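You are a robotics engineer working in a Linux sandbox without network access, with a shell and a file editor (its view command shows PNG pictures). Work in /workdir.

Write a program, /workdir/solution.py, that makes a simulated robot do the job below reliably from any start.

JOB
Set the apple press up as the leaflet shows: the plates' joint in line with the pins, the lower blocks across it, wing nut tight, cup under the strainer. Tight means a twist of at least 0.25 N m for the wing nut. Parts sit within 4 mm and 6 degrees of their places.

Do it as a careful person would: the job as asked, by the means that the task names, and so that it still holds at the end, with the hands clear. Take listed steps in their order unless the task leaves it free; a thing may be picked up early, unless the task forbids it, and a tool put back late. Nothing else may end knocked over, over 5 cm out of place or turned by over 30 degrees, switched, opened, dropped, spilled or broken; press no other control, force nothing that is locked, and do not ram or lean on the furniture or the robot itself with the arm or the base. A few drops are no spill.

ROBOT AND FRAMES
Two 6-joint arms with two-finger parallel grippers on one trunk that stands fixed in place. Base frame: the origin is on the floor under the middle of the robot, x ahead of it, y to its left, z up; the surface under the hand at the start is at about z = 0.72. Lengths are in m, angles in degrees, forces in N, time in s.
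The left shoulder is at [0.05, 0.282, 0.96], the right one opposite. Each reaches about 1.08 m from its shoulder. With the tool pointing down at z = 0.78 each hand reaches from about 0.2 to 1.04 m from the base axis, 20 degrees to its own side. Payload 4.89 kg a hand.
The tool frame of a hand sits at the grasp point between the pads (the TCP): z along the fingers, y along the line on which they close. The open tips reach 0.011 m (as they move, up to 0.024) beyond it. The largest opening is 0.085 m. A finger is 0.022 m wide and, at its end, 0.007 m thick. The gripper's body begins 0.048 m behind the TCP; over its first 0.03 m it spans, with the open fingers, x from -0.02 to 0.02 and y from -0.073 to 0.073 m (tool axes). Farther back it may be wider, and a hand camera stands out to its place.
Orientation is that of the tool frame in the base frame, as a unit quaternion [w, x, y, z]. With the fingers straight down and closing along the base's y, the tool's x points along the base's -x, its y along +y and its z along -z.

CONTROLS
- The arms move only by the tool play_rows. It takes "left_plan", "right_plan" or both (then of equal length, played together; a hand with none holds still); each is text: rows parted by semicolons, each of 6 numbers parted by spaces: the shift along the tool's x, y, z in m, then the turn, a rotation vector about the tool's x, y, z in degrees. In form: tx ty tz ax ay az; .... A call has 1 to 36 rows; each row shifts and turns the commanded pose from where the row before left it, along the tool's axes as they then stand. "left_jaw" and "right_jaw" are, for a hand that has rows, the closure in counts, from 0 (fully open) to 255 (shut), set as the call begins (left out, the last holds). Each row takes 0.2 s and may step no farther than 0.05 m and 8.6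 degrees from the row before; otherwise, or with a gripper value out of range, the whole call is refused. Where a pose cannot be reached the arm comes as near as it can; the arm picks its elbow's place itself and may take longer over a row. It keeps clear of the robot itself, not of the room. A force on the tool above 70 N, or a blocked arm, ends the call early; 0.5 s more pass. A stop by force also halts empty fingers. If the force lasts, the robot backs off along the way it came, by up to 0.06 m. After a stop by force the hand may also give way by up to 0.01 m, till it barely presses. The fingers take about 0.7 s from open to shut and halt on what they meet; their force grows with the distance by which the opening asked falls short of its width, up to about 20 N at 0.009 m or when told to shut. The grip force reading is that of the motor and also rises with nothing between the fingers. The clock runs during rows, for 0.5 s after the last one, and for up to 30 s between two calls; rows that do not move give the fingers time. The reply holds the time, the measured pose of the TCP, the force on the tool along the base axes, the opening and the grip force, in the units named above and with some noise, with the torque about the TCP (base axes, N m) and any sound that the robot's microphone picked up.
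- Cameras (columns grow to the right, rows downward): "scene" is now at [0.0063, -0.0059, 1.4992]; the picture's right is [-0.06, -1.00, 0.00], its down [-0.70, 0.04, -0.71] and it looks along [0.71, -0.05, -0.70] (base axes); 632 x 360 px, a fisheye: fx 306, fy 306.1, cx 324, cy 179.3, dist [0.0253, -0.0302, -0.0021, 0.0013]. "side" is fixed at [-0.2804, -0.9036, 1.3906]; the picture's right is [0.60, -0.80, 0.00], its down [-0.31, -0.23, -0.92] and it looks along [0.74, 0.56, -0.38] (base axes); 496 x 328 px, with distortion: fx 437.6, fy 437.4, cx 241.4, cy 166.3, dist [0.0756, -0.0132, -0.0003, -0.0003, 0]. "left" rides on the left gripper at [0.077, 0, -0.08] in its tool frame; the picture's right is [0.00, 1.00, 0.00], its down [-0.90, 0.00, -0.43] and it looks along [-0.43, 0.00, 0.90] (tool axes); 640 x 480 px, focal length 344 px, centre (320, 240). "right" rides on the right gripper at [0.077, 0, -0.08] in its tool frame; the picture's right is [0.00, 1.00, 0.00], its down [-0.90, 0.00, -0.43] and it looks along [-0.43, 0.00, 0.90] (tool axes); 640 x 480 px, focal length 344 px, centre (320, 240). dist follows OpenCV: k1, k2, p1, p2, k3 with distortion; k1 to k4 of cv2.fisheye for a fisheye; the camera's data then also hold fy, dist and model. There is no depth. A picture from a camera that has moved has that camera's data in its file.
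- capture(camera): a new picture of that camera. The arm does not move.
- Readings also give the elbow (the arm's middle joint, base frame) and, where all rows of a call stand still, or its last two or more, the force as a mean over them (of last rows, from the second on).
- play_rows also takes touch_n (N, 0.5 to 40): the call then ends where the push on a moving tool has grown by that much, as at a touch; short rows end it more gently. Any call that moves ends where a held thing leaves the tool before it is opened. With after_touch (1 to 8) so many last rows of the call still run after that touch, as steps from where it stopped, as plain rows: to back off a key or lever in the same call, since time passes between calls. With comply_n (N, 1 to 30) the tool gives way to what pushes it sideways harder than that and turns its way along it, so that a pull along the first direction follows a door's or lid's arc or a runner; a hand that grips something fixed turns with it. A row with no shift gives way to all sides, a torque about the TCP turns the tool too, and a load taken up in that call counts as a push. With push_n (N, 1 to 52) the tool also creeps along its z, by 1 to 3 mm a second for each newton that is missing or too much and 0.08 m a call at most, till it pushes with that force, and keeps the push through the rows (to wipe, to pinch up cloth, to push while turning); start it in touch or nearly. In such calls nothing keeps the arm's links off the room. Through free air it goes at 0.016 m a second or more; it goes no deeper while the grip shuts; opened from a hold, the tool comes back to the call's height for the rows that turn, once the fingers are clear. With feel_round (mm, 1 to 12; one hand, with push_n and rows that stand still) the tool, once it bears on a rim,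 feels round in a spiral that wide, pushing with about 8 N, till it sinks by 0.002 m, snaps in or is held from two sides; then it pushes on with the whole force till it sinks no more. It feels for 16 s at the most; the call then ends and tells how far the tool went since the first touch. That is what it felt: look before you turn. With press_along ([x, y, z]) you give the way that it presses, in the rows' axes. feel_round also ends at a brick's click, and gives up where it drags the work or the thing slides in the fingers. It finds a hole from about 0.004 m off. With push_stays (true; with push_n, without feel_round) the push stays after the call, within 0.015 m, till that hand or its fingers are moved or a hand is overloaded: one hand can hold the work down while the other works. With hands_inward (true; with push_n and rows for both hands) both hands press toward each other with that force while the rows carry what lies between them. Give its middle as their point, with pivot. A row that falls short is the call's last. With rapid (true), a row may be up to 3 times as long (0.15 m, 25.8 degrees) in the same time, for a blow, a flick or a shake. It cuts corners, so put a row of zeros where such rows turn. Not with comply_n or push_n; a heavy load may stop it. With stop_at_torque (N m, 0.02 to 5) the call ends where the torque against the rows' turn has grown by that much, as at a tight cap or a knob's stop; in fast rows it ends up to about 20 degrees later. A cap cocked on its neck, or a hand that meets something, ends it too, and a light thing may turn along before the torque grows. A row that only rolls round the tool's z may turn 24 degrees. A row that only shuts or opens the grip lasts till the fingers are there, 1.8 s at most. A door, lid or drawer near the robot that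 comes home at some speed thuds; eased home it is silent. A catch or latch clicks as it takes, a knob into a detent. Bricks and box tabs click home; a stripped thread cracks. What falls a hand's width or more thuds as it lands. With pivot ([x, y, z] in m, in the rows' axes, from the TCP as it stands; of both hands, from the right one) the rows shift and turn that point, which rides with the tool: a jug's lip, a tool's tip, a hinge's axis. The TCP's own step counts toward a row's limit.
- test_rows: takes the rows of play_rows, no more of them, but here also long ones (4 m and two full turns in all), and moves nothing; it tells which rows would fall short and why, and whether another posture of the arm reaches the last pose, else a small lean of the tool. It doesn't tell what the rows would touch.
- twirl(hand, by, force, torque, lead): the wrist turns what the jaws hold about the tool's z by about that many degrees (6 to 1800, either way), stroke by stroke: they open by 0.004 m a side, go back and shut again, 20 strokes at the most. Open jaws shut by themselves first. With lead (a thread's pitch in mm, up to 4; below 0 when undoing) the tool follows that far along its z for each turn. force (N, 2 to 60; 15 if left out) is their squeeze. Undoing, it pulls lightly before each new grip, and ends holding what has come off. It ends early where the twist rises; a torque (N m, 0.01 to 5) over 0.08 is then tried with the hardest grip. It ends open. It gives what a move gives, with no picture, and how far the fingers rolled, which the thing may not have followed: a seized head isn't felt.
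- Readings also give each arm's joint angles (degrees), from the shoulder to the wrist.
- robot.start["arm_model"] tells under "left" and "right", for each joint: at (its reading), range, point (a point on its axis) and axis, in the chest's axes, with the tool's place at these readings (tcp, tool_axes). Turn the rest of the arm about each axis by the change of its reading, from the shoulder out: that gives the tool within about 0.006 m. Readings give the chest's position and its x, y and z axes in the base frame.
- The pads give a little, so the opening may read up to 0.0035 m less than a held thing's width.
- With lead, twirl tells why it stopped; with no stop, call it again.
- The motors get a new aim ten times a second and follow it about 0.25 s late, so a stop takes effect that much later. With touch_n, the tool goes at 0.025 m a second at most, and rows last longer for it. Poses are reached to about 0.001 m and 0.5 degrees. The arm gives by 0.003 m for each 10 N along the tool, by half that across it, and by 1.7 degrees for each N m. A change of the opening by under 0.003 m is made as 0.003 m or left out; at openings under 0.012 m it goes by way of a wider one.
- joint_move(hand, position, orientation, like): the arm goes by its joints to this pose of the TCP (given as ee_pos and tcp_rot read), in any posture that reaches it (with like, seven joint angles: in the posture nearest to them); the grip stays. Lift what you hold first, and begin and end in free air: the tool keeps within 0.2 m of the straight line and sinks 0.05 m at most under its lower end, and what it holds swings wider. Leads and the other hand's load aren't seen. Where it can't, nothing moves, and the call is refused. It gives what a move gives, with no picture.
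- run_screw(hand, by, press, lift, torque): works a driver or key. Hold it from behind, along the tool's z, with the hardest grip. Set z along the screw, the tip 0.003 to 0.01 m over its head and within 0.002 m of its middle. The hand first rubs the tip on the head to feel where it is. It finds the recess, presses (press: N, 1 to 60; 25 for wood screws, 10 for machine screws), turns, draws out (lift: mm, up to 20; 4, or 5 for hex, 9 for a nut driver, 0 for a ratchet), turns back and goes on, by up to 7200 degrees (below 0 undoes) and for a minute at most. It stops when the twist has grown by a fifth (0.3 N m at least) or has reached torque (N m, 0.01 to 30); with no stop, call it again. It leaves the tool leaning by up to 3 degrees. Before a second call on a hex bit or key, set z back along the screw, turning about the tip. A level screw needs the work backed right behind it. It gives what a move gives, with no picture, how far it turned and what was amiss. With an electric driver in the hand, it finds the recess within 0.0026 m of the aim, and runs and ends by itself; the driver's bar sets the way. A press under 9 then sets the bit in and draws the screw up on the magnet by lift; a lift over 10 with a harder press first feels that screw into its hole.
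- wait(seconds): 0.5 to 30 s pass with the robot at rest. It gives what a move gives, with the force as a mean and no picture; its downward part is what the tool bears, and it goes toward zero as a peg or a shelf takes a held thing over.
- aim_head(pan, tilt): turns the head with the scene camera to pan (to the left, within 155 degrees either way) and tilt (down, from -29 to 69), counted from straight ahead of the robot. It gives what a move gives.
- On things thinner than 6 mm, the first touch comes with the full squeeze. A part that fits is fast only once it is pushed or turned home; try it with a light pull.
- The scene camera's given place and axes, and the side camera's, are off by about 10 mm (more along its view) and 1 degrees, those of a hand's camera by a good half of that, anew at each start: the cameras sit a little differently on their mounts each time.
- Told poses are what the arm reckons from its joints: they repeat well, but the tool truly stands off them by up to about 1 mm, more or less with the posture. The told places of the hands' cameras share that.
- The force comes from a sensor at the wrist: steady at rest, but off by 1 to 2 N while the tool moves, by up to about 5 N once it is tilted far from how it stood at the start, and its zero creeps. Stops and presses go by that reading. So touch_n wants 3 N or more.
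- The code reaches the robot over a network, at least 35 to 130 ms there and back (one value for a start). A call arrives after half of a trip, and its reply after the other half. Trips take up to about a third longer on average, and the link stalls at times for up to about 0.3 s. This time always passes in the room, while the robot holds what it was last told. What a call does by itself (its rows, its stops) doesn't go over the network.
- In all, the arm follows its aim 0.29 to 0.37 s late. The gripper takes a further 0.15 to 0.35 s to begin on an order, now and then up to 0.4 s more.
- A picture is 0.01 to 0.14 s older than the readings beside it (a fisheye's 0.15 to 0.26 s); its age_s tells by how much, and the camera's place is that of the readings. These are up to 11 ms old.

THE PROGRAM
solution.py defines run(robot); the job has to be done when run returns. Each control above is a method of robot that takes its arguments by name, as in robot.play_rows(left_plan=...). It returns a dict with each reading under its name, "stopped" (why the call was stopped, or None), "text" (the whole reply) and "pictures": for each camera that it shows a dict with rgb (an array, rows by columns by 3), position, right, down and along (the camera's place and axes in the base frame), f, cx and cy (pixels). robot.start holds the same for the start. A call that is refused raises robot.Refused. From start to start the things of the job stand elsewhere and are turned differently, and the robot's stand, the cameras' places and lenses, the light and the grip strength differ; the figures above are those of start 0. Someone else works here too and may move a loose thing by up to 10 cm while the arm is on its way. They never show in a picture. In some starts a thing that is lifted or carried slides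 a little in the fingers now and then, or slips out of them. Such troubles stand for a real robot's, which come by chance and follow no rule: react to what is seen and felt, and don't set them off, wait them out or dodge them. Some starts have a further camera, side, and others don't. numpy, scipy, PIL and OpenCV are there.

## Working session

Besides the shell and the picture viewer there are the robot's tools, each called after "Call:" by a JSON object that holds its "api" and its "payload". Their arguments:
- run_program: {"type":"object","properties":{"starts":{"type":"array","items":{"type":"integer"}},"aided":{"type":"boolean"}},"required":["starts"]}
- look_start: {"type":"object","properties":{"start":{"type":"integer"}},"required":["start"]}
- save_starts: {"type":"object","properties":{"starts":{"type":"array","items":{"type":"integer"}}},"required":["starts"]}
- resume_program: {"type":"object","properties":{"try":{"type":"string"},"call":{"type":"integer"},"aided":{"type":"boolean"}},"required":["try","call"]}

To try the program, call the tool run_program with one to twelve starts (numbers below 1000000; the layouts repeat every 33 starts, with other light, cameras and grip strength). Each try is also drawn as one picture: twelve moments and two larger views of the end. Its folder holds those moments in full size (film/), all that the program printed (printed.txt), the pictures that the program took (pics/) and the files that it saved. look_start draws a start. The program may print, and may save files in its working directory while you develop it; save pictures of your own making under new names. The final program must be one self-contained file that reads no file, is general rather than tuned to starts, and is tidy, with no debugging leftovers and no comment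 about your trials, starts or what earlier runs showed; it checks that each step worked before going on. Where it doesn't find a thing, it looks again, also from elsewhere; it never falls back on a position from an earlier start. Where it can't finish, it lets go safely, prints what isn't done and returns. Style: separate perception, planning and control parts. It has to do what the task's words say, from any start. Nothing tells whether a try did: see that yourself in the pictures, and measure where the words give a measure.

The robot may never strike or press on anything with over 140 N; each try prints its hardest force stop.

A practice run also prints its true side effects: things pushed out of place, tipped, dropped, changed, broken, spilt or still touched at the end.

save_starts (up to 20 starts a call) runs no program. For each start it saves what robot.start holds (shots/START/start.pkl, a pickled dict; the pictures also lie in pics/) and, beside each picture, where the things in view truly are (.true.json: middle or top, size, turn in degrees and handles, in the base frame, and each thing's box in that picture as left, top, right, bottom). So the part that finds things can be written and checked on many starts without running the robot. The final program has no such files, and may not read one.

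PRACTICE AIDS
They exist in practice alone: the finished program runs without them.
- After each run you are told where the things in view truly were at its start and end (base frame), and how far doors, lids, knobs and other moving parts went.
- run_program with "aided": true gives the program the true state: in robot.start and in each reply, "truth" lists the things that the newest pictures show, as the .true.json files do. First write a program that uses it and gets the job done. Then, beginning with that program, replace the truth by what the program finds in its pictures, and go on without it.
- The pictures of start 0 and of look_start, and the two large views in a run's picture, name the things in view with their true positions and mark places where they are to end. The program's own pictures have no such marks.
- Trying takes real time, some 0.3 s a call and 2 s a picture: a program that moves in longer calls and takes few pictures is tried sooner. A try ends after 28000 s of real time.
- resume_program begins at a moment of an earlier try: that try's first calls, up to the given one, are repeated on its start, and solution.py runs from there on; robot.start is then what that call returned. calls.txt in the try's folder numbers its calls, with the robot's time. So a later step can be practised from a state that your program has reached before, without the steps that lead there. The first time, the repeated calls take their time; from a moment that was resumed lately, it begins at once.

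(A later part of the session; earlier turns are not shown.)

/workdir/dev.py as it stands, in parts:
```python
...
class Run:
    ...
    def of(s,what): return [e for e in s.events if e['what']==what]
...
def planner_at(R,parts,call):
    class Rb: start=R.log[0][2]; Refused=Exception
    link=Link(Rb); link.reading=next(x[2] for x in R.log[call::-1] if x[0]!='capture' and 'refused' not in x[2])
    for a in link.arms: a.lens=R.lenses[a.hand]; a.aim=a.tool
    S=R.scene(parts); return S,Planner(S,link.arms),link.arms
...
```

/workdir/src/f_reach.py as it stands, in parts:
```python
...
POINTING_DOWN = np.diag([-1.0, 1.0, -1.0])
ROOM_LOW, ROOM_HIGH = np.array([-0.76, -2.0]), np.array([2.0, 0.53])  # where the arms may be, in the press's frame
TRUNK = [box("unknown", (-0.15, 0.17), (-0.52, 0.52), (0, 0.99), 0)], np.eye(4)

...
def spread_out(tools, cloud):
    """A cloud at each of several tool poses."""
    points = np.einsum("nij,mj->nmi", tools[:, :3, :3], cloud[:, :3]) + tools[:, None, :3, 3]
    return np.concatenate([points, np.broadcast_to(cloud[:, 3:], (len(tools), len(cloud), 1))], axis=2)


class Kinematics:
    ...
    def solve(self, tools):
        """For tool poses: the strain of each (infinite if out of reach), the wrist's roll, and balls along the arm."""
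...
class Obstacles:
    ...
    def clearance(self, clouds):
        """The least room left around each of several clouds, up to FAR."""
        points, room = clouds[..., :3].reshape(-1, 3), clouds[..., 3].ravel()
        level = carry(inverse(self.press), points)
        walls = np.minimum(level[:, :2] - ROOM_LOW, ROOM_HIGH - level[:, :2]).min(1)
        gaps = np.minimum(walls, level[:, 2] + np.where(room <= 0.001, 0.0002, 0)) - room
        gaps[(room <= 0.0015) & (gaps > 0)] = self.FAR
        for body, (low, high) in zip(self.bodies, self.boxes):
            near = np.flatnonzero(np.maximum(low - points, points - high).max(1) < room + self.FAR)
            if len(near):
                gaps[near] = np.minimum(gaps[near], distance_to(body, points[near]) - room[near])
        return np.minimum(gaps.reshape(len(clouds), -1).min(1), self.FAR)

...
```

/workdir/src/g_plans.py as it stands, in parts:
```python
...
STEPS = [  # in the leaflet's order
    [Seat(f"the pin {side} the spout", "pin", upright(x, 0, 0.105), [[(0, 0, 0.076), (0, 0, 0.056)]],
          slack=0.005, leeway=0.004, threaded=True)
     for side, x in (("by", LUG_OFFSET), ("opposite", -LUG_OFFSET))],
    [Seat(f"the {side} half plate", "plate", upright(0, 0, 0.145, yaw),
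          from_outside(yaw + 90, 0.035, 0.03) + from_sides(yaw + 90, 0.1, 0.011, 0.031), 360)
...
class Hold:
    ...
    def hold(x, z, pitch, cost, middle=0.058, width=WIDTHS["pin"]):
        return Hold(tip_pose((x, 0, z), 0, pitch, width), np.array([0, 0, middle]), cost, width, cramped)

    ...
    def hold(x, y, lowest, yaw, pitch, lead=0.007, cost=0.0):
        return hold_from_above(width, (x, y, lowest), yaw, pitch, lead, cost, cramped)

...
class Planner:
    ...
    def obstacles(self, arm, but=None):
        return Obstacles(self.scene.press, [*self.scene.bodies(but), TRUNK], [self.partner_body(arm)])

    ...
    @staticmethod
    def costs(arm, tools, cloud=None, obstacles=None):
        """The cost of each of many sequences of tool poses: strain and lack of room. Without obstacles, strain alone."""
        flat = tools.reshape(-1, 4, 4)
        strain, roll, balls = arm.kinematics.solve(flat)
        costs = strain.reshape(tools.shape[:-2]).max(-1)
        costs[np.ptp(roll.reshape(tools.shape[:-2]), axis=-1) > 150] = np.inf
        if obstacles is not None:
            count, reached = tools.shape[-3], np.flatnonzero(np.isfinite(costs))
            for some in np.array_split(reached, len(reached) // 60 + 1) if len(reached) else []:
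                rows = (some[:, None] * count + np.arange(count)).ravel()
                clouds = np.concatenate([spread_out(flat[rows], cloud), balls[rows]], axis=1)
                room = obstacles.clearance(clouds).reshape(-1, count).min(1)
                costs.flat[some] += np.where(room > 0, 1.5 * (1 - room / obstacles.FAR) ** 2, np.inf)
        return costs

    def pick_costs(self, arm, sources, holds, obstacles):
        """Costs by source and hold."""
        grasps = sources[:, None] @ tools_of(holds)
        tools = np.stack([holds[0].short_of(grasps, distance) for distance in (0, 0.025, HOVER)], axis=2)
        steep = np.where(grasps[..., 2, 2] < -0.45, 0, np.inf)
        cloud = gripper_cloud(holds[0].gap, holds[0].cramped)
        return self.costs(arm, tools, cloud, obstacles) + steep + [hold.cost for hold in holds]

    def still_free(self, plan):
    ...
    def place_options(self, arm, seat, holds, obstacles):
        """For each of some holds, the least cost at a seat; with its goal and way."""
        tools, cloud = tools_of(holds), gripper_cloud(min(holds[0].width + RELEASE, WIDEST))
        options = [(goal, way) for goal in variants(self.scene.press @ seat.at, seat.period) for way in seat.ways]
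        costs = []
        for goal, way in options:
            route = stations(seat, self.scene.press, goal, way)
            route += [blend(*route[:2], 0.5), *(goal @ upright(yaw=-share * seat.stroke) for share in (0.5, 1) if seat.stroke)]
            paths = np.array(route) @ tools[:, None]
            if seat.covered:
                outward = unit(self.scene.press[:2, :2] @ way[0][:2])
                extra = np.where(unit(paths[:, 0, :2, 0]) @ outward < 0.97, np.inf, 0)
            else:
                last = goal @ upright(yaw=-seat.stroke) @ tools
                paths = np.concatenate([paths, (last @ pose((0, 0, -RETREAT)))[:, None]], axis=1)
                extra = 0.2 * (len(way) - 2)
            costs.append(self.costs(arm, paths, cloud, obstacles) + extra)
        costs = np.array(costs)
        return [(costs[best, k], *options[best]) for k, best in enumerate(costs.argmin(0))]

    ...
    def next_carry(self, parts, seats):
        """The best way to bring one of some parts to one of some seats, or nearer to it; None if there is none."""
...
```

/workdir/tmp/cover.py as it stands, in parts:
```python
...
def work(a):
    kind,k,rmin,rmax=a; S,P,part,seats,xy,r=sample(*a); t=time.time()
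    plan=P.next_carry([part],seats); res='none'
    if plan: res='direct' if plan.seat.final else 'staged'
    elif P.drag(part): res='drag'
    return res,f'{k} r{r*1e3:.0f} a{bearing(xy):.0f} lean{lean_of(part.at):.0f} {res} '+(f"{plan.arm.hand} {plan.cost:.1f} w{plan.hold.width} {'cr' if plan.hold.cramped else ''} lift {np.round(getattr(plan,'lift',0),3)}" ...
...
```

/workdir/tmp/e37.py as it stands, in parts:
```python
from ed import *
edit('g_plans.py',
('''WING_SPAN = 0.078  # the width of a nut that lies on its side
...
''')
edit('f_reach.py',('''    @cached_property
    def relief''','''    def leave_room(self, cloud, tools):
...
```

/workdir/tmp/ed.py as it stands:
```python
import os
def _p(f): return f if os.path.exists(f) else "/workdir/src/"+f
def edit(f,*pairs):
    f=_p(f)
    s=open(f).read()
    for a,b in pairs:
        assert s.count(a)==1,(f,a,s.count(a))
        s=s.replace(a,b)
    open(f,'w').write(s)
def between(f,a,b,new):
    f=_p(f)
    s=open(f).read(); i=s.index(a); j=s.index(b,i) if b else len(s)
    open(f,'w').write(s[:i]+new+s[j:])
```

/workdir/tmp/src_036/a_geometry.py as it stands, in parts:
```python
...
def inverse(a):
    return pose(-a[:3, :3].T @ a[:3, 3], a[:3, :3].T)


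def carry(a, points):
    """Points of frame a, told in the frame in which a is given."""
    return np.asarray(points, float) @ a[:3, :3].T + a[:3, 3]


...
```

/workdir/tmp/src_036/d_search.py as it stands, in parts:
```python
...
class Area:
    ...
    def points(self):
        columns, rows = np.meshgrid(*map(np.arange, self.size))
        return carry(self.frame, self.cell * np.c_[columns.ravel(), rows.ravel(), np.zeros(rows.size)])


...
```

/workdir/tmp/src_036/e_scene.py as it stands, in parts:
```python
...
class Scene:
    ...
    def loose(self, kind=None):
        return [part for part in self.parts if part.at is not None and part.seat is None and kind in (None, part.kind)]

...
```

```bash
cd /workdir; cat src/j_handling.py src/k_job.py; cat dev.py
```

```text
# =============================================================================
# Control: handling the parts
# =============================================================================

TIGHT = 0.45  # N m, well over what counts as tight
FAINT = 0.2  # a fit with less support shows nothing
SNUG = 0.7  # the share of the job's tolerance within which a part is left alone
PROBES = 0.0011 * np.array([(0, 0), (0, -1), (1, 0), (-1, 0), (0, 1), (1, -1), (-1, -1), (1, 1), (-1, 1)])


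class Handler:
    """Takes, places and turns the parts."""

    def __init__(self, scout):
        self.scout, self.scene, self.planner = scout, scout.scene, scout.planner

    def transfer(self, plan, seats):
        """Carries out a plan. Whatever happens, the hand ends up empty and off the table."""
        arm, part = plan.arm, plan.part
        self.take(plan)
        try:
            arm.move([shifted(arm.aim, *plan.lift)], step=0.015)
            self.bring(plan, seats if plan.seat.final else [plan.seat])
        except Mishap:
            if arm.holding:
                self.planner.failed.append(plan)
                with suppress(Mishap):
                    self.bring(plan, self.planner.landings(arm, part.kind))
            raise
        finally:
            if part.at is None:
                part.lose(arm.tool[:3, 3])
                self.let_go(arm)

    def take(self, plan):
        """Grips a part, and notes how it lies in the hand."""
        arm, part, hold = plan.arm, plan.part, plan.hold
        self.scout.go(arm, hold.short_of(plan.source @ hold.tool, HOVER), hold.gap)
        self.scout.recheck(arm, part)
        if not self.planner.still_free(plan):
            raise Mishap(f"something has been put beside the {part.kind}")
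        grasp = variant_like(part.at, plan.source, PERIODS.get(part.kind, 0)) @ hold.tool
        part.lose()
        arm.move([hold.short_of(grasp, 0.045)])
        arm.correct(hold.short_of(grasp, 0.04))
        arm.feel([grasp])
        off = (inverse(arm.tool) @ grasp)[:3, 3]
        if length(off) > 0.0025 or not arm.grip(hold.width):
            self.scene.refuted.append((part.kind, plan.source))
            self.planner.failed.append(plan)
            arm.set_gap(max(hold.gap, arm.gap + RELEASE))
            arm.move([hold.short_of(grasp, HOVER)], step=0.02)
            raise Mishap(f"the {part.kind} was not in the fingers")
        plan.held = plan.gripped = pose(off * (1, 0, 1)) @ inverse(hold.tool)

    def let_go(self, arm):
        """Empties a hand and raises it. What is still in the fingers is first lowered till it rests on something."""
        arm.holding = 0.0
        arm.link.rest()
        if arm.gap > 0.002 and arm.read("grip_force") > 10:
            arm.feel([at_height(arm.aim, self.scene.floor + 0.015)], step=0.005)
        arm.set_gap(arm.gap + RELEASE)
        if arm.feel([shifted(arm.aim, z=max(self.scene.floor + 0.12 - arm.aim[2, 3], 0.02))], 8, 0.01):
            arm.feel([shifted(arm.aim, z=-0.008), arm.aim @ pose((0, 0, -RETREAT))], 8, 0.01)

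    def bring(self, plan, seats):
        """Sets a held part on one of some seats. Where it does not go in, it is tried a little to each side."""
        arm, kind = plan.arm, plan.part.kind
        if plan.seat not in seats and not self.planner.reroute(plan, seats):
            raise Mishap(f"there is no place for the {kind}")
        for tries, probe in enumerate(PROBES):
            self.approach(plan)
            seen = self.inspect(plan, closely=tries > 0 or kind == "pin")
            if seen.support > FAINT:
                plan.held = inverse(arm.tool) @ seen.at @ pose((*probe, 0))
            if (seen.support <= FAINT and plan.seat.final) or not self.planner.reroute(plan, seats):
                raise Mishap(f"the {kind} has shifted too far in the fingers")
            self.approach(plan)
            if self.lower(plan):
                return self.leave(plan)
        raise Mishap(f"{plan.seat.name} does not go in")

    def inspect(self, plan, closely):
        """Looks how a part lies in the fingers. Where it matters or the part has slid, the other hand looks too."""
        arm, kind, views = plan.arm, plan.part.kind, [plan.arm.look()]
        seen = sight_held(views, kind, plan.gripped, plan.hold.contact, self.scene.bodies())
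        if plan.seat.final and (closely or seen.moved):
            try:
                views += self.scout.second_view(arm.partner, views[0], (SHAPES[kind], arm.tool @ plan.gripped))
            finally:
                self.scout.park(arm.partner)
        return sight_held(views, kind, plan.gripped, plan.hold.contact, self.scene.bodies()) if views[1:] else seen

    def approach(self, plan):
        """Takes a held part to the start of its way."""
        arm, entry = plan.arm, plan.route(self.scene.press)[0]
        near = length((entry - arm.aim)[:3, 3]) < 0.02 and length(turn_of(inverse(arm.aim) @ entry)) < 20
        path = [entry] if near else self.planner.travel(arm, arm.aim, entry, arm.gap, plan.part, plan.held)
        if path is None:
            raise Mishap(f"there is no way on with the {plan.part.kind}")
        arm.move(path)

    def lower(self, plan):
        """Feels a held part along its way onto its seat. Returns whether it got there; if not, the hand backs out."""
        arm, seat, seated = plan.arm, plan.seat, False
        *way, end = plan.route(self.scene.press)
        below, passed = shifted(end, z=0 if seat.slack else -0.004), way[:1]
        try:
            arm.correct(way[0])
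            for station in way[1:]:
                if arm.feel([station]):
                    break
                passed.append(station)
            else:
                arm.correct(way[-1])
                arm.feel([below], step=0.002)
            seated = length((arm.tool - end)[:3, 3]) < seat.leeway and (not seat.stroke or self.engage(plan))
            if seated and seat.threaded and arm.tool[2, 3] > end[2, 3] + 0.003:
                arm.feel([below], 12, 0.002)
        finally:
            if not seated:
                arm.move(passed[::-1], step=0.01)
        return seated

    def engage(self, plan):
        """Starts the held nut on its thread. Returns whether it withstands a light pull."""
        arm, tool = plan.arm, inverse(plan.held)
        start = shifted(plan.goal, z=arm.tool[2, 3] - (plan.goal @ tool)[2, 3] - 0.001)
        arm.play([start @ upright(yaw=-angle) @ tool for angle in np.linspace(0, plan.seat.stroke, 11)])
        turned, height = arm.aim, arm.tool[2, 3]
        arm.play([shifted(turned, z=0.003)] * 4)
        holds = arm.tool[2, 3] - height < 0.0012
        arm.play([shifted(turned, z=0.001)] * 2 if holds else arm.rows_through([shifted(turned, z=0.01)], 0.005))
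        return holds

    def leave(self, plan):
        """Lets go of a part, looks how it sits, and sets it right if it is a little off."""
        part, seat, press = plan.part, plan.seat, self.scene.press
        views = self.release(plan)
        for _ in range(2):
            if seat.final and not seat.threaded and SNUG < seat.miss(press, part.at) < 2.6 and lean_of(part.at) < 6:
                self.adjust(plan)
                views = self.release(plan)
        if seat.final and seat.miss(press, part.at) > 1:
            part.fell_from = part.at[:3, 3]
            raise Mishap(f"{seat.name} does not sit as it should")
        part.seat, part.fell_from = seat if seat.final else None, None
        if lean_of(part.at) > 20:
            part.lose(part.at[:3, 3])
        if seat.final:
            self.scout.check_stack(views)

    def release(self, plan):
        """Opens the hand and draws back. Notes where the part is then seen, or else was felt. Returns the views."""
        arm, part, seat, press = plan.arm, plan.part, plan.seat, self.scene.press
        arm.set_gap(arm.gap + RELEASE)
        arm.move(plan.way_out(press, arm.aim), step=0.015)
        part.at = felt = plan.goal @ upright(yaw=-seat.stroke)
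        if seat.stroke:
            return []
        views, context = [arm.look()], self.scene.bodies(part)
        sighted = sight_threaded if seat.threaded else sight_resting
        seen = sighted(views, part.kind, felt, context)
        if seat.final and (seen.support <= FAINT or seat.miss(press, seen.at) > (1 if seat.threaded else 0.9 * SNUG)):
            views += self.scout.second_view(arm, views[0], part.body, part)
            seen = sighted(views, part.kind, felt, context)
        if seen.support > FAINT:
            part.at = seen.at
            return views
        part.lose(felt[:3, 3])
        views = self.scout.search(part, [felt])
        if part.at is None:
            part.at = felt
        elif not (seat.final and seat.miss(press, part.at) < 1):
            raise Mishap(f"the {part.kind} has not stayed where it was put")
        return views

    def adjust(self, plan):
        """Takes a part once more where it rests, and shifts it onto its seat."""
        arm, part, end = plan.arm, plan.part, plan.route(self.scene.press)[-1]
        off = variant_like(part.at, plan.goal, plan.seat.period) @ inverse(plan.goal)
        way_in = [off @ tool for tool in (*plan.way_out(self.scene.press, end)[::-1], end)]
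        self.scout.go(arm, way_in[0], plan.hold.width + RELEASE)
        part.lose()
        if not arm.feel(way_in[1:]) and arm.grip(plan.hold.width):
            arm.feel([shifted(arm.aim, z=0.003), shifted(end, z=0.003)], 8, 0.002)
            arm.feel([shifted(arm.aim, z=-0.007)], step=0.002)

    def drag(self, part):
        """Presses on a part with shut fingers and drags it to where a hand can take it."""
        found = self.planner.drag(part)
        if found is None:
            part.lose()
            raise Mishap(f"there is no way to take the {part.kind}")
        arm, tool, way = found
        self.scout.go(arm, shifted(tool, z=HOVER), 0.0)
        self.scout.recheck(arm, part)
        part.lose()
        arm.correct(shifted(tool, z=HOVER))
        if arm.feel([shifted(tool, z=-0.012)], step=0.002) and arm.tool[2, 3] < tool[2, 3] + 0.005:
            pressed = shifted(arm.aim, z=-0.003)
            arm.feel([pressed, shifted(pressed, *way)], 25)
            part.last = part.last + way
        arm.move([shifted(arm.aim, z=HOVER)], step=0.015)

    def tighten(self, nut):
        """Cranks the nut down by its wings with shut fingers, and makes sure that it is home and tight."""
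        scene, arms = self.scene, sorted(self.scout.arms, key=lambda arm: apart(arm.aim, nut.at))
        crank = next(filter(None, (self.planner.crank(arm, nut) for arm in arms)), None)
        if crank is None:
            raise Mishap("no arm can go round the nut")
        arm = crank.arm
        self.scout.go(arm, crank.tool(0, 0.045), 0.0)
        arm.set_gap(0.0)
        if arm.feel([crank.tool(0)]):
            arm.move([crank.tool(0, 0.045)], step=0.015)
            nut.at = nut.at @ upright(yaw=60)
            raise Mishap("the fingers met the nut from above")
        turned, tight = 0.0, False
        while not tight and turned < crank.travel + 720:
            if arm.play([crank.tool(turned + angle) for angle in range(20, 241, 20)], touch_n=7):
                turned, tight = self.wrench(crank, turned + 120 + wrapped(crank.turn(arm.tool) - turned - 120))
            else:
                turned += 240
        arm.move([crank.tool(turned - 25)], step=0.005)
        arm.move([crank.tool(turned - 25, 0.06)], step=0.015)
        if not tight:
            nut.lose(nut.at[:3, 3])
            raise Mishap("the nut turns without end")
        nut.at = crank.nut_at(turned)
        if nut.at[2, 3] > scene.floor + NUT_HOME + 0.0035:
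            raise Mishap("the nut has jammed before it is home")

    @staticmethod
    def wrench(crank, turned):
        """Turns on in small steps from where the nut resists. Returns how far it came, and whether the nut is tight."""
        arm = crank.arm
        arm.play([crank.tool(turned - 10)] * 5)
        slack = arm.twist(crank.centre)
        for _ in range(24):
            turned += 5
            arm.play([crank.tool(turned)] * 4)
            if arm.twist(crank.centre) - slack > TIGHT:
                return turned, True
        return turned, False
# =============================================================================
# The job
# =============================================================================

PATIENCE = 14  # how many attempts in a row may bring the job no further


class Job:
    """Follows the leaflet's steps, and after a mishap goes on from what is then found."""

    def __init__(self, scout):
        self.scout, self.scene, self.planner, self.handler = scout, scout.scene, scout.planner, Handler(scout)
        self.nut = next(part for part in self.scene.parts if part.kind == "nut")
        self.tight = False

    def empty(self, seats):
        return [seat for seat in seats if all(part.seat is not seat for part in self.scene.parts)]

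    def undone(self):
        """What remains to be done, in words."""
        seats = [f"{seat.name} is not in place" for step in STEPS for seat in self.empty(step)]
        return seats + ([] if self.tight else ["the wing nut is not tight"])

    def work(self):
        least, stalled = len(self.undone()), 0
        while self.undone() and stalled < PATIENCE:
            try:
                self.advance()
            except Mishap as mishap:
                print(f"Trying again: {mishap}.")
            least, stalled = (len(self.undone()), 0) if len(self.undone()) < least else (least, stalled + 1)

    def advance(self):
        """Does the next thing: finds a part, tightens the nut, or brings a part to its seat or nearer to it."""
        if self.nut.seat and not self.tight:
            self.handler.tighten(self.nut)
            self.tight = True
            return
        seats = next(filter(None, map(self.empty, STEPS)))
        if seats[0].kind == "block" and self.scene.on_screw():
            self.take_off(self.scene.on_screw()[0])
            return
        if self.find(seats):
            return
        parts = self.scene.loose(seats[0].kind)
        if not parts:
            raise Hopeless(f"no {seats[0].kind} was found")
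        parts = [part for part in parts if part.fallen] or parts
        if plan := self.planner.next_carry(parts, seats):
            self.handler.transfer(plan, seats)
        else:
            self.handler.drag(parts[0])

    def take_off(self, part):
        """Puts a part from the screw back on the table, so that what is under it can be set right."""
        seats = next(step for step in STEPS if step[0].kind == part.kind)
        plan = self.planner.to_table(part, seats, holds_of(part.kind))
        if plan is None:
            raise Hopeless(f"the {part.kind} cannot be taken off again")
        part.seat, part.fell_from = None, part.at[:3, 3]
        self.handler.transfer(plan, seats)

    def find(self, seats):
        """Looks for the missing parts, hardest for one that some seats need. Returns whether that changed what sits."""
        scene, kind, before = self.scene, seats[0].kind, self.undone()
        for part in scene.missing():
            while part.at is None and part.searches < (3 if part.kind == kind and not scene.loose(kind) else 1):
                views = self.scout.search(part, [scene.press @ seat.at for seat in seats if part.kind == kind])
                if part.fallen:
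                    self.scout.check_stack(views)
        for part in scene.loose(kind):
            fitting = [seat for seat in self.empty(seats) if not seat.stroke and seat.miss(scene.press, part.at) < SNUG]
            part.seat = next(iter(fitting), None)
        return self.undone() != before

    def stand_clear(self):
        for arm in self.scout.arms:
            with suppress(Mishap):
                if arm.holding:
                    self.handler.let_go(arm)
                self.scout.park(arm)


def run(robot):
    job = None
    try:
        job = Job(Scout(Link(robot)))
        job.scout.take_stock()
        job.work()
    except Exception as trouble:
        print(f"Giving up: {trouble}.")
    if job is not None:
        job.stand_clear()
    undone = ["nothing has been set up"] if job is None else job.undone()
    print(f"Not done: {'; '.join(undone)}." if undone else "The press is set up.")
import numpy; numpy.set_printoptions(suppress=True,linewidth=200)
import glob,pickle,sys,json,time
exec(''.join(open(f).read() for f in sorted(glob.glob('/workdir/src/*.py'))))
def loadv(run,n,hand,mount=np.eye(4),white=None,gap=.0852):
    d=pickle.load(open(f'/workdir/runs/{run}/{n}.pkl','rb'))
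    return View(d['pic'],Lens(mount,white),d.get('gap',gap))
def overlay(view,traces,sc=2,crop=None,g=.7):
    im=(255*(view.rgb/255.)**g).astype(np.uint8)[:,:,::-1]
    im=cv2.resize(im,None,fx=sc,fy=sc,interpolation=cv2.INTER_CUBIC)
    P=[]
    for t in traces:
        if t.view is not view or not len(t.points): continue
        _,w=t.matches(np.zeros(len(t.points)),1.2)
        for p,ww,o in zip(t.pixels,w,t.outline):
            q=((p+.5)*sc-.5).round().astype(int); P.append(q)
            cv2.circle(im,tuple(map(int,q)),1,(0,255,0) if ww>.4 else ((255,0,255) if o else (255,255,0)),-1)
    if crop is not None and (P or len(crop)==4):
        c=(np.min(P,0)+np.max(P,0))//2 if len(crop)==2 else np.array(crop[2:])*sc
        x=int(np.clip(c[0]-crop[0]//2,0,im.shape[1]-crop[0])); y=int(np.clip(c[1]-crop[1]//2,0,im.shape[0]-crop[1]))
        im=im[y:y+crop[1],x:x+crop[0]]
    return im[::-1,::-1]
def grid(ims,cols,out,sc=1):
    ims=list(ims)
    while len(ims)%cols: ims.append(ims[0]*0)
    g=np.vstack([np.hstack(ims[i:i+cols]) for i in range(0,len(ims),cols)])
    if sc!=1:g=cv2.resize(g,None,fx=sc,fy=sc,interpolation=cv2.INTER_CUBIC if sc>1 else cv2.INTER_AREA)
    cv2.imwrite(out,g)
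def edge_report(views,stage,x,context=(),span=5,bi=None):
    """per-edge offsets (mm) that would suit the pictures: (level, z)"""
    rows={}
    for v in views:
        cam,bodies=stage(x,v); im=v.image
        others=[b for b in v.fingers() if not any(b[0] is s for s,_ in bodies)]
        for k,b in enumerate(bodies):
            if bi is not None and k not in bi: continue
            t=Trace(v,im,cam,b,[*bodies,*context,*others],span)
            if not len(t.points): continue
            M=inverse(cam)@b[1]
            for (si,ej) in set(map(tuple,t.source)):
                m=(t.source==(si,ej)).all(1); sol=b[0][si]; P=t.points
                if isinstance(sol,Round):
                    d1=np.c_[unit(P[:,:2]-sol.at),np.zeros(len(P))]; d2=np.tile([0,0,1.],(len(P),1)); 
                    lab=f'r={length(P[m][0,:2]-sol.at)*1e3:.1f} z={P[m][0,2]*1e3:.1f}' if ej<len(sol.rims) else 'flank'
                    key=(si,lab)
                else:
                    e=sol.rims[ej]; tg=e[1][0]
                    d1=np.tile([tg[1],-tg[0],0] if abs(tg[2])<.5 else [1,0,0.],(len(P),1)); d2=np.tile([0,0,1.] if abs(tg[2])<.5 else [0,1.,0],(len(P),1))
                    key=(si,f'{(e[0].mean(0)*1e3).round(1)}'+(' vert' if abs(tg[2])>.5 else ''))
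                J=np.array([((v.pixels(carry(M,P+1e-3*d))-t.pixels)*t.normals).sum(1) for d in (d1,d2)]).T
                rows.setdefault(key,[]).append((J[m],t.steps[m],t.strengths[m]))
    for key in sorted(rows):
        J,S,W=(np.vstack(c) for c in zip(*rows[key])); d=np.zeros(2)
        if len(J)<12: continue
        for w in np.geomspace(span/2,.7,12):
            L=W*np.exp(-.5*((S-(J@d)[:,None])/w)**2); b=L.argmax(1); i=np.arange(len(J)); wt=L[i,b]
            H=(J.T*wt)@J+np.eye(2)*.5; d=np.linalg.solve(H,(J.T*wt)@S[i,b])
        print(int(key[0]),key[1],'n',len(J),'d',d.round(2),'sd',np.sqrt(np.diag(np.linalg.inv(H))).round(2),'sup',wt.mean().round(2))
KIND={'basket pin':'pin','half plate':'plate','oak block':'block','iron pressure disc':'disc','brass washer':'washer','little strainer':'strainer','green enamel cup':'cup','wing nut':'nut','pin holder':'holder','leaflet':'leaflet'}
def true_pose(t):
    k=KIND[t['name']]; T=upright(*t['centre'][:2],t['foot_top_z'][0],t['yaw'])
    return k,(T@upright(0,-.0325) if k=='plate' else T)
def truth_of(s):
    T={}
    for f in glob.glob(f'/workdir/shots/{s}/pics/*.true.json'):
        for t in json.load(open(f))['things']: T[(t['name'],tuple(t['centre']))]=t
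    return [true_pose(t) for t in T.values()]
def startv(s,h):
    d=pickle.load(open(f'/workdir/shots/{s}/start.pkl','rb')); return View(d['pictures'][h],Lens(),d.get(h+'_finger_gap'))
class Diverged(BaseException): pass
def load_log(run):
    d=sorted(glob.glob(f'/workdir/runs/{run}*'))[0]
    return pickle.load(open(d+'/log.pkl','rb'))
def thaw(r):
    r=dict(r); r['pictures']={c:{**p,'rgb':cv2.imdecode(p['rgb'],1)} for c,p in r['pictures'].items()}; return r
def placed(p,r,h):
    if h+'_ee_pos' not in r: return p
    return {**p,'position':carry(pose(r[h+'_ee_pos'],Rotation.from_quat(np.roll(r[h+'_tcp_rot'],-1)).as_matrix()),CAMERA_IN_TOOL[:3,3])}
class Replay:
    class Refused(Exception): pass
    def __init__(s,run,until=None):
        s.log=load_log(run); s.i=0; s.start=thaw(s.log[0][2]); s.until=until or len(s.log)
    def __getattr__(s,name):
        def call(**a):
            s.i+=1
            if s.i>=s.until: raise Diverged('end')
            n,args,r=s.log[s.i]
            if n!=name: raise Diverged(f'{s.i}: {name} instead of {n}')
            if 'refused' in r: raise s.Refused(r['refused'])
            return thaw(r)
        return call
def log_views(log,lenses=None):
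    """(index, view, truth) of all hand pictures"""
    lenses=lenses or {h:Lens() for h in ('left','right','scene')}; last=log[0][2]; out=[]
    for i,(n,a,r) in enumerate(log):
        if n=='capture':
            h=a['camera']; v=View(placed(thaw(r)['pictures'][h],last,h),lenses[h],last.get(h+'_finger_gap')); v.hand=h; v.index=i; v.truth=r.get('truth'); out.append(v)
        elif 'refused' not in r: last=r
    return out,lenses
class Fake:
    """a robot without a world, to try plans"""
    class Refused(Exception): pass
    def __init__(s,st):
        s.start=pickle.load(open(f'/workdir/shots/{st}/start.pkl','rb')); s.r=dict(s.start); s.rows=0; s.calls=0
    def play_rows(s,**a):
        s.r=dict(s.r); s.calls+=1
        for h in ('left','right'):
            if h+'_plan' in a:
                T=pose(s.r[h+'_ee_pos'],Rotation.from_quat(np.roll(s.r[h+'_tcp_rot'],-1)).as_matrix())
                for row in a[h+'_plan'].split(';'):
                    v=np.array(row.split(),float); assert length(v[:3])<=.05 and length(v[3:])<=8.6; T=T@pose(v[:3],v[3:]); s.rows+=1
                s.r[h+'_ee_pos']=T[:3,3]; s.r[h+'_tcp_rot']=np.roll(Rotation.from_matrix(T[:3,:3]).as_quat(),1)
                if h+'_jaw' in a: s.r[h+'_finger_gap']=.085-a[h+'_jaw']*.000333
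        return s.r
    def wait(s,**a): return s.r
    def capture(s,camera): return s.start
def true_parts(views):
    """latest truth of each thing over views"""
    T={}
    for v in views:
        for t in v.truth or []:
            if t['name'] in KIND: T[(t['name'],tuple(np.round(t['centre'],3)))]=t
    return [true_pose(t) for t in T.values()]
def err_of(kind,at,truth):
    c=[T for k,T in truth if k==kind]
    if not c: return None
    T=min(c,key=lambda T:length(T[:3,3]-at[:3,3]))
    return np.r_[(at[:3,3]-T[:3,3])*1e3,wrapped(yaw_of(at)-yaw_of(T),PERIODS[kind]) if kind in PERIODS else 0]
def stock_offline(run,until=None):
    """redo take_stock's perception on the logged views"""
    L=load_log(run)[:until]; V,lenses=log_views(L); 
    _,press=find_press([View(thaw(L[0][2])['pictures']['scene'],lenses['scene'])]); sc=Scene(press)
    hands=list(dict.fromkeys(v.hand for v in V if v.hand!='scene')); views=[]
    for i,h in enumerate(hands):
        own=[v for v in V if v.hand==h]
        class A: lens=lenses[h]; hand=h
        class S: scene=sc
        p=Scout.calibrate(S,A,own)
        if i: lenses[h].drift=sc.press@inverse(p); print('drift',((p[:3,3]-sc.press[:3,3])*1e3).round(2),round(yaw_of(lenses[h].drift),2))
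        else: sc.press=p
        views+=own
    return sc,views,[v for v in V if v.hand=='scene'],true_parts(V)
def crop_at(view,point,traces=(),half=40,sc=4):
    p=view.pixels(carry(inverse(view.camera),point))
    return overlay(view,traces,sc,(2*half*sc,2*half*sc,int(p[0]),int(p[1])))
def show_fit(views,kind,at,context=(),half=40,sc=4):
    out=[]
    for v in views:
        b=(SHAPES[kind],at); t=Trace(v,v.image,v.camera,b,[b,*context,*v.fingers()],2.5)
        out.append(crop_at(v,carry(at,middle_of(SHAPES[kind])),[t],half,sc))
    return out
def calibrated_views(run):
    L=load_log(run)
    import io,contextlib
    n=int([l for l in open(sorted(glob.glob(f'/workdir/runs/{run}*'))[0]+'/printed.txt') if l.split()[1:2] in(['left'],['right'])][1].split()[0][1:-1])+1
    with contextlib.redirect_stdout(io.StringIO()): sc,views,ov,truth=stock_offline(run,n)
    V,_=log_views(L,{**{v.hand:v.lens for v in views},'scene':ov[0].lens})
    return sc,{v.index:v for v in V},L
class Run:
    def __init__(s,run):
        s.dir=sorted(glob.glob(f'/workdir/runs/{run}*'))[0]; s.name=s.dir.split('/')[-1]; s.log=pickle.load(open(s.dir+'/log.pkl','rb'))
        d=pickle.load(open(s.dir+'/events.pkl','rb')); s.events,s.press,s.leaflet=d['events'],d['press'],d['leaflet']
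        s.lenses={h:Lens(*v) for h,v in d['lenses'].items()}; s.lenses['scene']=Lens()
    def view(s,i):
        n,a,r=s.log[i]; h=a['camera']; last=next(x[2] for x in s.log[i::-1] if x[0]!='capture' and 'refused' not in x[2])
        v=View(placed(thaw(r)['pictures'][h],last,h),s.lenses[h],last.get(h+'_finger_gap')); v.hand,v.index,v.truth=h,i,r.get('truth'); return v
    def scene(s,parts):
        S=Scene(s.press); S.leaflet=s.leaflet; seats={x.name:x for st in STEPS for x in st}
        for p,(k,at,last,seat) in zip(S.parts,parts): p.kind,p.at,p.last,p.seat=k,at,last,seats.get(seat)
        return S
    def of(s,what): return [e for e in s.events if e['what']==what]
NAME={v:k for k,v in KIND.items()}
def true_near(view,kind,point):
    c=[t for t in view.truth or [] if t['name']==NAME[kind]]
    return min(c,key=lambda t:length(np.array(t['centre'])-point)) if c else None
def planner_at(R,parts,call):
    class Rb: start=R.log[0][2]; Refused=Exception
    link=Link(Rb); link.reading=next(x[2] for x in R.log[call::-1] if x[0]!='capture' and 'refused' not in x[2])
    for a in link.arms: a.lens=R.lenses[a.hand]; a.aim=a.tool
    S=R.scene(parts); return S,Planner(S,link.arms),link.arms
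def load_items(name='items'):
    items=pickle.load(open(f'/workdir/tmp/{name}.pkl','rb')); seats={x.name:x for st in STEPS for x in st}
    for it in items:
        v=it['view']=View(it['pic'],Lens(*it['lens']),it['gap']); v.truth,v.hand=it['truth'],it['hand']
        S=it['scene']=Scene(it['press']); S.leaflet=it['leaflet']
        for p,(k,at,last,seat) in zip(S.parts,it['parts']): p.at,p.last,p.seat=at,last,seats.get(seat)
    return items
```

```bash
cd /workdir/tmp; cat > e38.py <<'E'
from ed import *
edit('g_plans.py',
('''    def costs(arm, tools, cloud=None, obstacles=None):
        """The cost of each of many sequences of tool poses: strain and lack of room. Without obstacles, strain alone."""
        flat = tools.reshape(-1, 4, 4)
        strain, roll, balls = arm.kinematics.solve(flat)
        costs = strain.reshape(tools.shape[:-2]).max(-1)
        costs[np.ptp(roll.reshape(tools.shape[:-2]), axis=-1) > 150] = np.inf
        if obstacles is not None:
            count, reached = tools.shape[-3], np.flatnonzero(np.isfinite(costs))
            for some in np.array_split(reached, len(reached) // 60 + 1) if len(reached) else []:
                rows = (some[:, None] * count + np.arange(count)).ravel()
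                clouds = np.concatenate([spread_out(flat[rows], cloud), balls[rows]], axis=1)
                room = obstacles.clearance(clouds).reshape(-1, count).min(1)
                costs.flat[some] += np.where(room > 0, 1.5 * (1 - room / obstacles.FAR) ** 2, np.inf)
        return costs
''','''    def costs(arm, tools, cloud=None, obstacles=None, extra=0):
        """The cost of each of many sequences of tool poses: strain, and lack of room if there are obstacles."""
        flat, count = tools.reshape(-1, 4, 4), tools.shape[-3]
        strain, roll, balls = arm.kinematics.solve(flat)
        costs = strain.reshape(tools.shape[:-2]).max(-1) + extra
        costs[np.ptp(roll.reshape(tools.shape[:-2]), axis=-1) > 150] = np.inf
        for coarse in (True, False) if obstacles is not None else ():
            possible = np.flatnonzero(np.isfinite(costs))
            for some in np.array_split(possible, len(possible) // (400 if coarse else 60) + 1) if len(possible) else []:
                rows = (some[:, None] * count + np.arange(count)).ravel()
                clouds = np.concatenate([spread_out(flat[rows], cloud[::9] if coarse else cloud), balls[rows]], axis=1)
                room = obstacles.clearance(clouds).reshape(-1, count).min(1)
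                costs.flat[some] += np.where(room > 0, 0 if coarse else 1.5 * (1 - room / obstacles.FAR) ** 2, np.inf)
        return costs
'''),
('''        return self.costs(arm, tools, cloud, obstacles) + steep + [hold.cost for hold in holds]
''','''        return self.costs(arm, tools, cloud, obstacles, steep + [hold.cost for hold in holds])
'''),
('''            costs.append(self.costs(arm, paths, cloud, obstacles) + extra)
''','''            costs.append(self.costs(arm, paths, cloud, obstacles, extra))
'''))
E
python e38.py; cd ..; cat > tmp/c1.py <<'E'
import sys; sys.path.insert(0,'/workdir/tmp')
from cover import *
import cProfile,pstats
pr=cProfile.Profile(); pr.enable()
for k in range(3): print(work(('pin',k,.06,.16))[1],flush=True)
pr.disable(); pstats.Stats(pr).sort_stats('cumtime').print_stats(22)
E
timeout 500 python tmp/c1.py 2>&1 | cut -c1-150
```

```text
0 r133 a97 lean85 direct right 5.9 w0.015 cr lift [0.   0.   0.04] 6s
1 r122 a-18 lean85 drag  56s
2 r97 a107 lean85 none  53s
         5175500 function calls (5175259 primitive calls) in 114.695 seconds

   Ordered by: cumulative time
   List reduced from 432 to 22 due to restriction <22>

   ncalls  tottime  percall  cumtime  percall filename:lineno(function)
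        3    0.000    0.000  114.695   38.232 /workdir/tmp/cover.py:26(work)
     1194    0.437    0.000  105.851    0.089 <string>:1651(costs)
     2764   27.646    0.010   95.225    0.034 <string>:1270(clearance)
        2    0.013    0.007   87.893   43.946 <string>:1832(drag)
      176    0.236    0.001   81.877    0.465 <string>:1667(pick_costs)
  451/319    0.001    0.000   79.198    0.248 {built-in method builtins.min}
      198    0.002    0.000   79.192    0.400 <string>:1843(<genexpr>)
   121142   51.288    0.000   51.288    0.000 {method 'reduce' of 'numpy.ufunc' objects}
    62391    0.076    0.000   47.443    0.001 {method 'max' of 'numpy.ndarray' objects}
        3    0.000    0.000   26.722    8.907 <string>:1806(next_carry)
        5    0.000    0.000   24.188    4.838 <string>:1798(best_carry)
     7575    0.138    0.000   20.422    0.003 <string>:243(distance_to)
       96    0.039    0.000   18.742    0.195 <string>:1689(place_options)
    57418    6.004    0.000   13.583    0.000 <string>:180(distance)
        4    0.003    0.001   11.174    2.794 <string>:1762(staged)
        8    0.000    0.000   10.607    1.326 <string>:1709(place_costs)
    66053    8.509    0.000    8.509    0.000 <string>:148(extruded_distance)
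       94    0.247    0.003    8.357    0.089 <string>:1816(strokes)
        5    0.002    0.000    8.049    1.610 <string>:1714(direct)
     2851    0.621    0.000    6.662    0.002 <string>:1197(spread_out)
```

```bash
cd /workdir/tmp; cat > e39.py <<'E'
from ed import *
edit('f_reach.py',
('''        level = carry(inverse(self.press), points)
        walls = np.minimum(level[:, :2] - ROOM_LOW, ROOM_HIGH - level[:, :2]).min(1)
        gaps = np.minimum(walls, level[:, 2] + np.where(room <= 0.001, 0.0002, 0)) - room
        gaps[(room <= 0.0015) & (gaps > 0)] = self.FAR
        for body, (low, high) in zip(self.bodies, self.boxes):
            near = np.flatnonzero(np.maximum(low - points, points - high).max(1) < room + self.FAR)
            if len(near):
''','''        x, y, z = carry(inverse(self.press), points).T
        walls = np.minimum(x - SIDE_WALL, BACK_WALL - y)
        gaps = np.minimum(walls, z + np.where(room <= 0.001, 0.0002, 0)) - room
        gaps[(room <= 0.0015) & (gaps > 0)] = self.FAR
        lows, highs = (np.ascontiguousarray(points.T) + side * (room + self.FAR) for side in (-1, 1))
        for body, (low, high) in zip(self.bodies, self.boxes):
            near = np.flatnonzero(((highs > low[:, None]) & (lows < high[:, None])).all(0))
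            if len(near):
'''),
('''ROOM_LOW, ROOM_HIGH = np.array([-0.76, -2.0]), np.array([2.0, 0.53])  # where the arms may be, in the press's frame
''','''SIDE_WALL, BACK_WALL = -0.76, 0.53  # the least x and the greatest y at which the arms may be, in the press's frame
'''))
E
python e39.py; cd ..; grep -n "ROOM_" src/* recorder.py dev.py; timeout 500 python tmp/c1.py 2>&1 | cut -c1-150
```

```text
0 r133 a97 lean85 direct right 5.9 w0.015 cr lift [0.   0.   0.04] 2s
1 r122 a-18 lean85 drag  19s
2 r97 a107 lean85 none  21s
         5181028 function calls (5180787 primitive calls) in 41.419 seconds

   Ordered by: cumulative time
   List reduced from 435 to 22 due to restriction <22>

   ncalls  tottime  percall  cumtime  percall filename:lineno(function)
        3    0.000    0.000   41.419   13.806 /workdir/tmp/cover.py:26(work)
     1194    0.347    0.000   34.648    0.029 <string>:1652(costs)
        2    0.011    0.005   30.871   15.436 <string>:1833(drag)
      176    0.234    0.001   27.692    0.157 <string>:1668(pick_costs)
  451/319    0.001    0.000   26.590    0.083 {built-in method builtins.min}
      198    0.002    0.000   26.585    0.134 <string>:1844(<genexpr>)
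     2764    2.363    0.001   23.251    0.008 <string>:1270(clearance)
     7575    0.094    0.000   19.022    0.003 <string>:243(distance_to)
    57418    5.794    0.000   13.068    0.000 <string>:180(distance)
        3    0.000    0.000   10.479    3.493 <string>:1807(next_carry)
        5    0.000    0.000    9.447    1.889 <string>:1799(best_carry)
    66053    8.132    0.000    8.132    0.000 <string>:148(extruded_distance)
     2851    0.563    0.000    6.320    0.002 <string>:1197(spread_out)
       96    0.032    0.000    5.781    0.060 <string>:1690(place_options)
     2851    5.667    0.002    5.667    0.002 {built-in method numpy._core._multiarray_umath.c_einsum}
   118378    5.605    0.000    5.605    0.000 {method 'reduce' of 'numpy.ufunc' objects}
     1606    2.849    0.002    5.272    0.003 <string>:1220(solve)
     8635    0.752    0.000    4.744    0.001 <string>:210(distance)
    15478    0.013    0.000    4.055    0.000 {method 'max' of 'numpy.ndarray' objects}
       94    0.233    0.002    4.048    0.043 <string>:1817(strokes)
```

```bash
cd /workdir/tmp; cat > e40.py <<'E'
from ed import *
edit('f_reach.py',
('''np.einsum("nij,mj->nmi", tools[:, :3, :3], cloud[:, :3]) + tools''','''cloud[:, :3] @ tools[:, :3, :3].mT + tools'''))
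E
python -c "import numpy; print(numpy.__version__)"; sed -i 's/\.mT +/.transpose(0, 2, 1) +/' e40.py; python e40.py; cd ..; export OMP_NUM_THREADS=1 OPENBLAS_NUM_THREADS=1; cat > tmp/c2.py <<'E'
import sys; sys.path.insert(0,'/workdir')
from dev import *
R=Run('036_start84')
e=[e for e in R.of('search')][-1:]
for e in R.of('search'): print(e['call'],[k for k in e])
e=next(e for e in R.of('search') if e['call']>=97)
S,P,arms=planner_at(R,e['after'],113)
part=S.loose('pin')[0]; print(np.round(inverse(S.press)@part.at,3))
seats=[s for s in STEPS[0] if all(p.seat is not s for p in S.parts)]
t=time.time(); plan=P.next_carry([part],seats); print(time.time()-t)
if plan: print(plan.arm.hand,plan.cost,plan.hold.width,plan.seat.name,plan.lift,np.round(inverse(S.press)@plan.source@plan.hold.tool,3))
E
python tmp/c2.py; timeout 560 python tmp/cover.py pin 60 0.06 0.17 v
```

```text
2.3.5
97 ['what', 'call', 'parts', 'kind', 'fallen', 'end', 'after']
113 ['what', 'call', 'parts', 'kind', 'fallen', 'end', 'after']
125 ['what', 'call', 'parts', 'kind', 'fallen', 'end', 'after']
137 ['what', 'call', 'parts', 'kind', 'fallen', 'end', 'after']
151 ['what', 'call', 'parts', 'kind', 'fallen', 'end', 'after']
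163 ['what', 'call', 'parts', 'kind', 'fallen', 'end', 'after']
175 ['what', 'call', 'parts', 'kind', 'fallen', 'end', 'after']
187 ['what', 'call', 'parts', 'kind', 'fallen', 'end', 'after']
201 ['what', 'call', 'parts', 'kind', 'fallen', 'end', 'after']
213 ['what', 'call', 'parts', 'kind', 'fallen', 'end', 'after']
225 ['what', 'call', 'parts', 'kind', 'fallen', 'end', 'after']
[[ 0.085 -0.24   0.967 -0.116]
 [ 0.021  0.971  0.239 -0.048]
 [-0.996 -0.     0.087  0.014]
 [ 0.     0.     0.     1.   ]]
4.484578847885132
59 r61 a-10 lean85 none  11s
52 r61 a-162 lean85 none  11s
53 r62 a-101 lean85 none  11s
11 r66 a53 lean85 none  9s
15 r69 a-154 lean85 none  13s
18 r75 a-11 lean85 none  16s
3 r76 a85 lean85 none  12s
21 r77 a-133 lean85 none  13s
23 r80 a-125 lean85 direct left 6.3 w0.015 cr lift [-0.066 -0.05   0.056] 2s
44 r82 a93 lean85 none  10s
6 r82 a19 lean85 none  14s
32 r87 a-154 lean85 none  9s
25 r88 a0 lean85 none  14s
36 r90 a143 lean85 staged left 7.7 w0.015 cr lift [0.046 0.058 0.067] 3s
30 r98 a154 lean85 none  13s
12 r100 a-19 lean85 none  14s
33 r100 a-148 lean85 direct left 4.0 w0.015 cr lift [0.004 0.047 0.037] 2s
13 r101 a28 lean85 none  15s
2 r101 a107 lean85 none  19s
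29 r102 a47 lean85 none  16s
20 r103 a166 lean85 none  7s
39 r107 a-151 lean85 direct left 4.6 w0.015 cr lift [-0.043 -0.011  0.04 ] 2s
58 r107 a-43 lean85 drag  14s
8 r109 a-5 lean85 staged left 9.1 w0.0065 cr lift [-0.022 -0.06   0.077] 2s
24 r109 a146 lean85 direct right 4.3 w0.015  lift [-0.019  0.038  0.042] 1s
35 r110 a165 lean85 drag  16s
57 r110 a142 lean85 drag  11s
16 r111 a-136 lean85 staged left 7.4 w0.015 cr lift [-0.006  0.044  0.04 ] 2s
49 r113 a-146 lean85 direct left 2.2 w0.015 cr lift [-0.005  0.036  0.048] 2s
48 r116 a-146 lean85 direct left 2.2 w0.015  lift [-0.004  0.049  0.034] 1s
19 r119 a-27 lean85 staged left 8.0 w0.0065 cr lift [-0.014 -0.02   0.055] 2s
26 r127 a84 lean85 direct right 4.0 w0.015 cr lift [0.   0.   0.04] 2s
1 r129 a-18 lean85 drag  18s
45 r135 a-170 lean85 direct right 3.3 w0.015 cr lift [0.   0.   0.04] 2s
54 r135 a31 lean85 staged right 7.4 w0.015 cr lift [ 0.001 -0.04   0.044] 2s
7 r139 a-37 lean85 direct left 3.5 w0.015  lift [0.   0.   0.04] 1s
38 r140 a-24 lean85 direct right 4.3 w0.015 cr lift [0.   0.   0.04] 2s
0 r140 a97 lean85 direct right 4.8 w0.015 cr lift [0.   0.   0.04] 2s
34 r142 a174 lean85 staged left 6.1 w0.015 cr lift [0.   0.   0.04] 3s
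43 r142 a16 lean85 direct right 4.4 w0.015  lift [ 0.005 -0.041  0.044] 1s
27 r146 a113 lean85 none  3s
37 r146 a115 lean85 direct left 3.2 w0.015 cr lift [0.   0.   0.04] 2s
55 r146 a-19 lean85 direct right 4.3 w0.015 cr lift [ 0.017 -0.037  0.044] 2s
56 r148 a6 lean85 direct right 4.4 w0.015  lift [-0.008 -0.068  0.073] 1s
40 r149 a-110 lean85 direct right 3.8 w0.015 cr lift [0.   0.   0.04] 3s
47 r150 a-89 lean85 direct right 2.8 w0.015 cr lift [0.   0.   0.04] 2s
42 r152 a158 lean85 staged left 5.5 w0.015 cr lift [0.   0.   0.04] 2s
50 r153 a-60 lean85 direct left 2.0 w0.015 cr lift [0.   0.   0.04] 2s
5 r155 a-69 lean85 direct left 2.7 w0.015 cr lift [0.   0.   0.04] 2s
17 r158 a58 lean85 drag  5s
22 r159 a-59 lean85 direct right 3.2 w0.015 cr lift [0.   0.   0.04] 2s
28 r159 a-41 lean85 direct right 3.7 w0.015  lift [0.   0.   0.04] 1s
14 r159 a-129 lean85 drag  3s
9 r160 a103 lean85 direct left 3.8 w0.015 cr lift [0.   0.   0.04] 2s
31 r163 a24 lean85 staged right 5.6 w0.015 cr lift [ 0.015 -0.008  0.058] 3s
46 r163 a28 lean85 direct right 6.2 w0.015  lift [0.   0.   0.04] 1s
51 r166 a111 lean85 direct left 2.9 w0.015 cr lift [0.   0.   0.04] 2s
4 r166 a-176 lean85 staged left 4.2 w0.015 cr lift [0.   0.   0.04] 3s
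41 r167 a-84 lean85 direct left 4.1 w0.015 cr lift [0.   0.   0.04] 2s
10 r167 a75 lean85 none  5s
pin {'direct': 25, 'staged': 9, 'drag': 6, 'none': 20}
```

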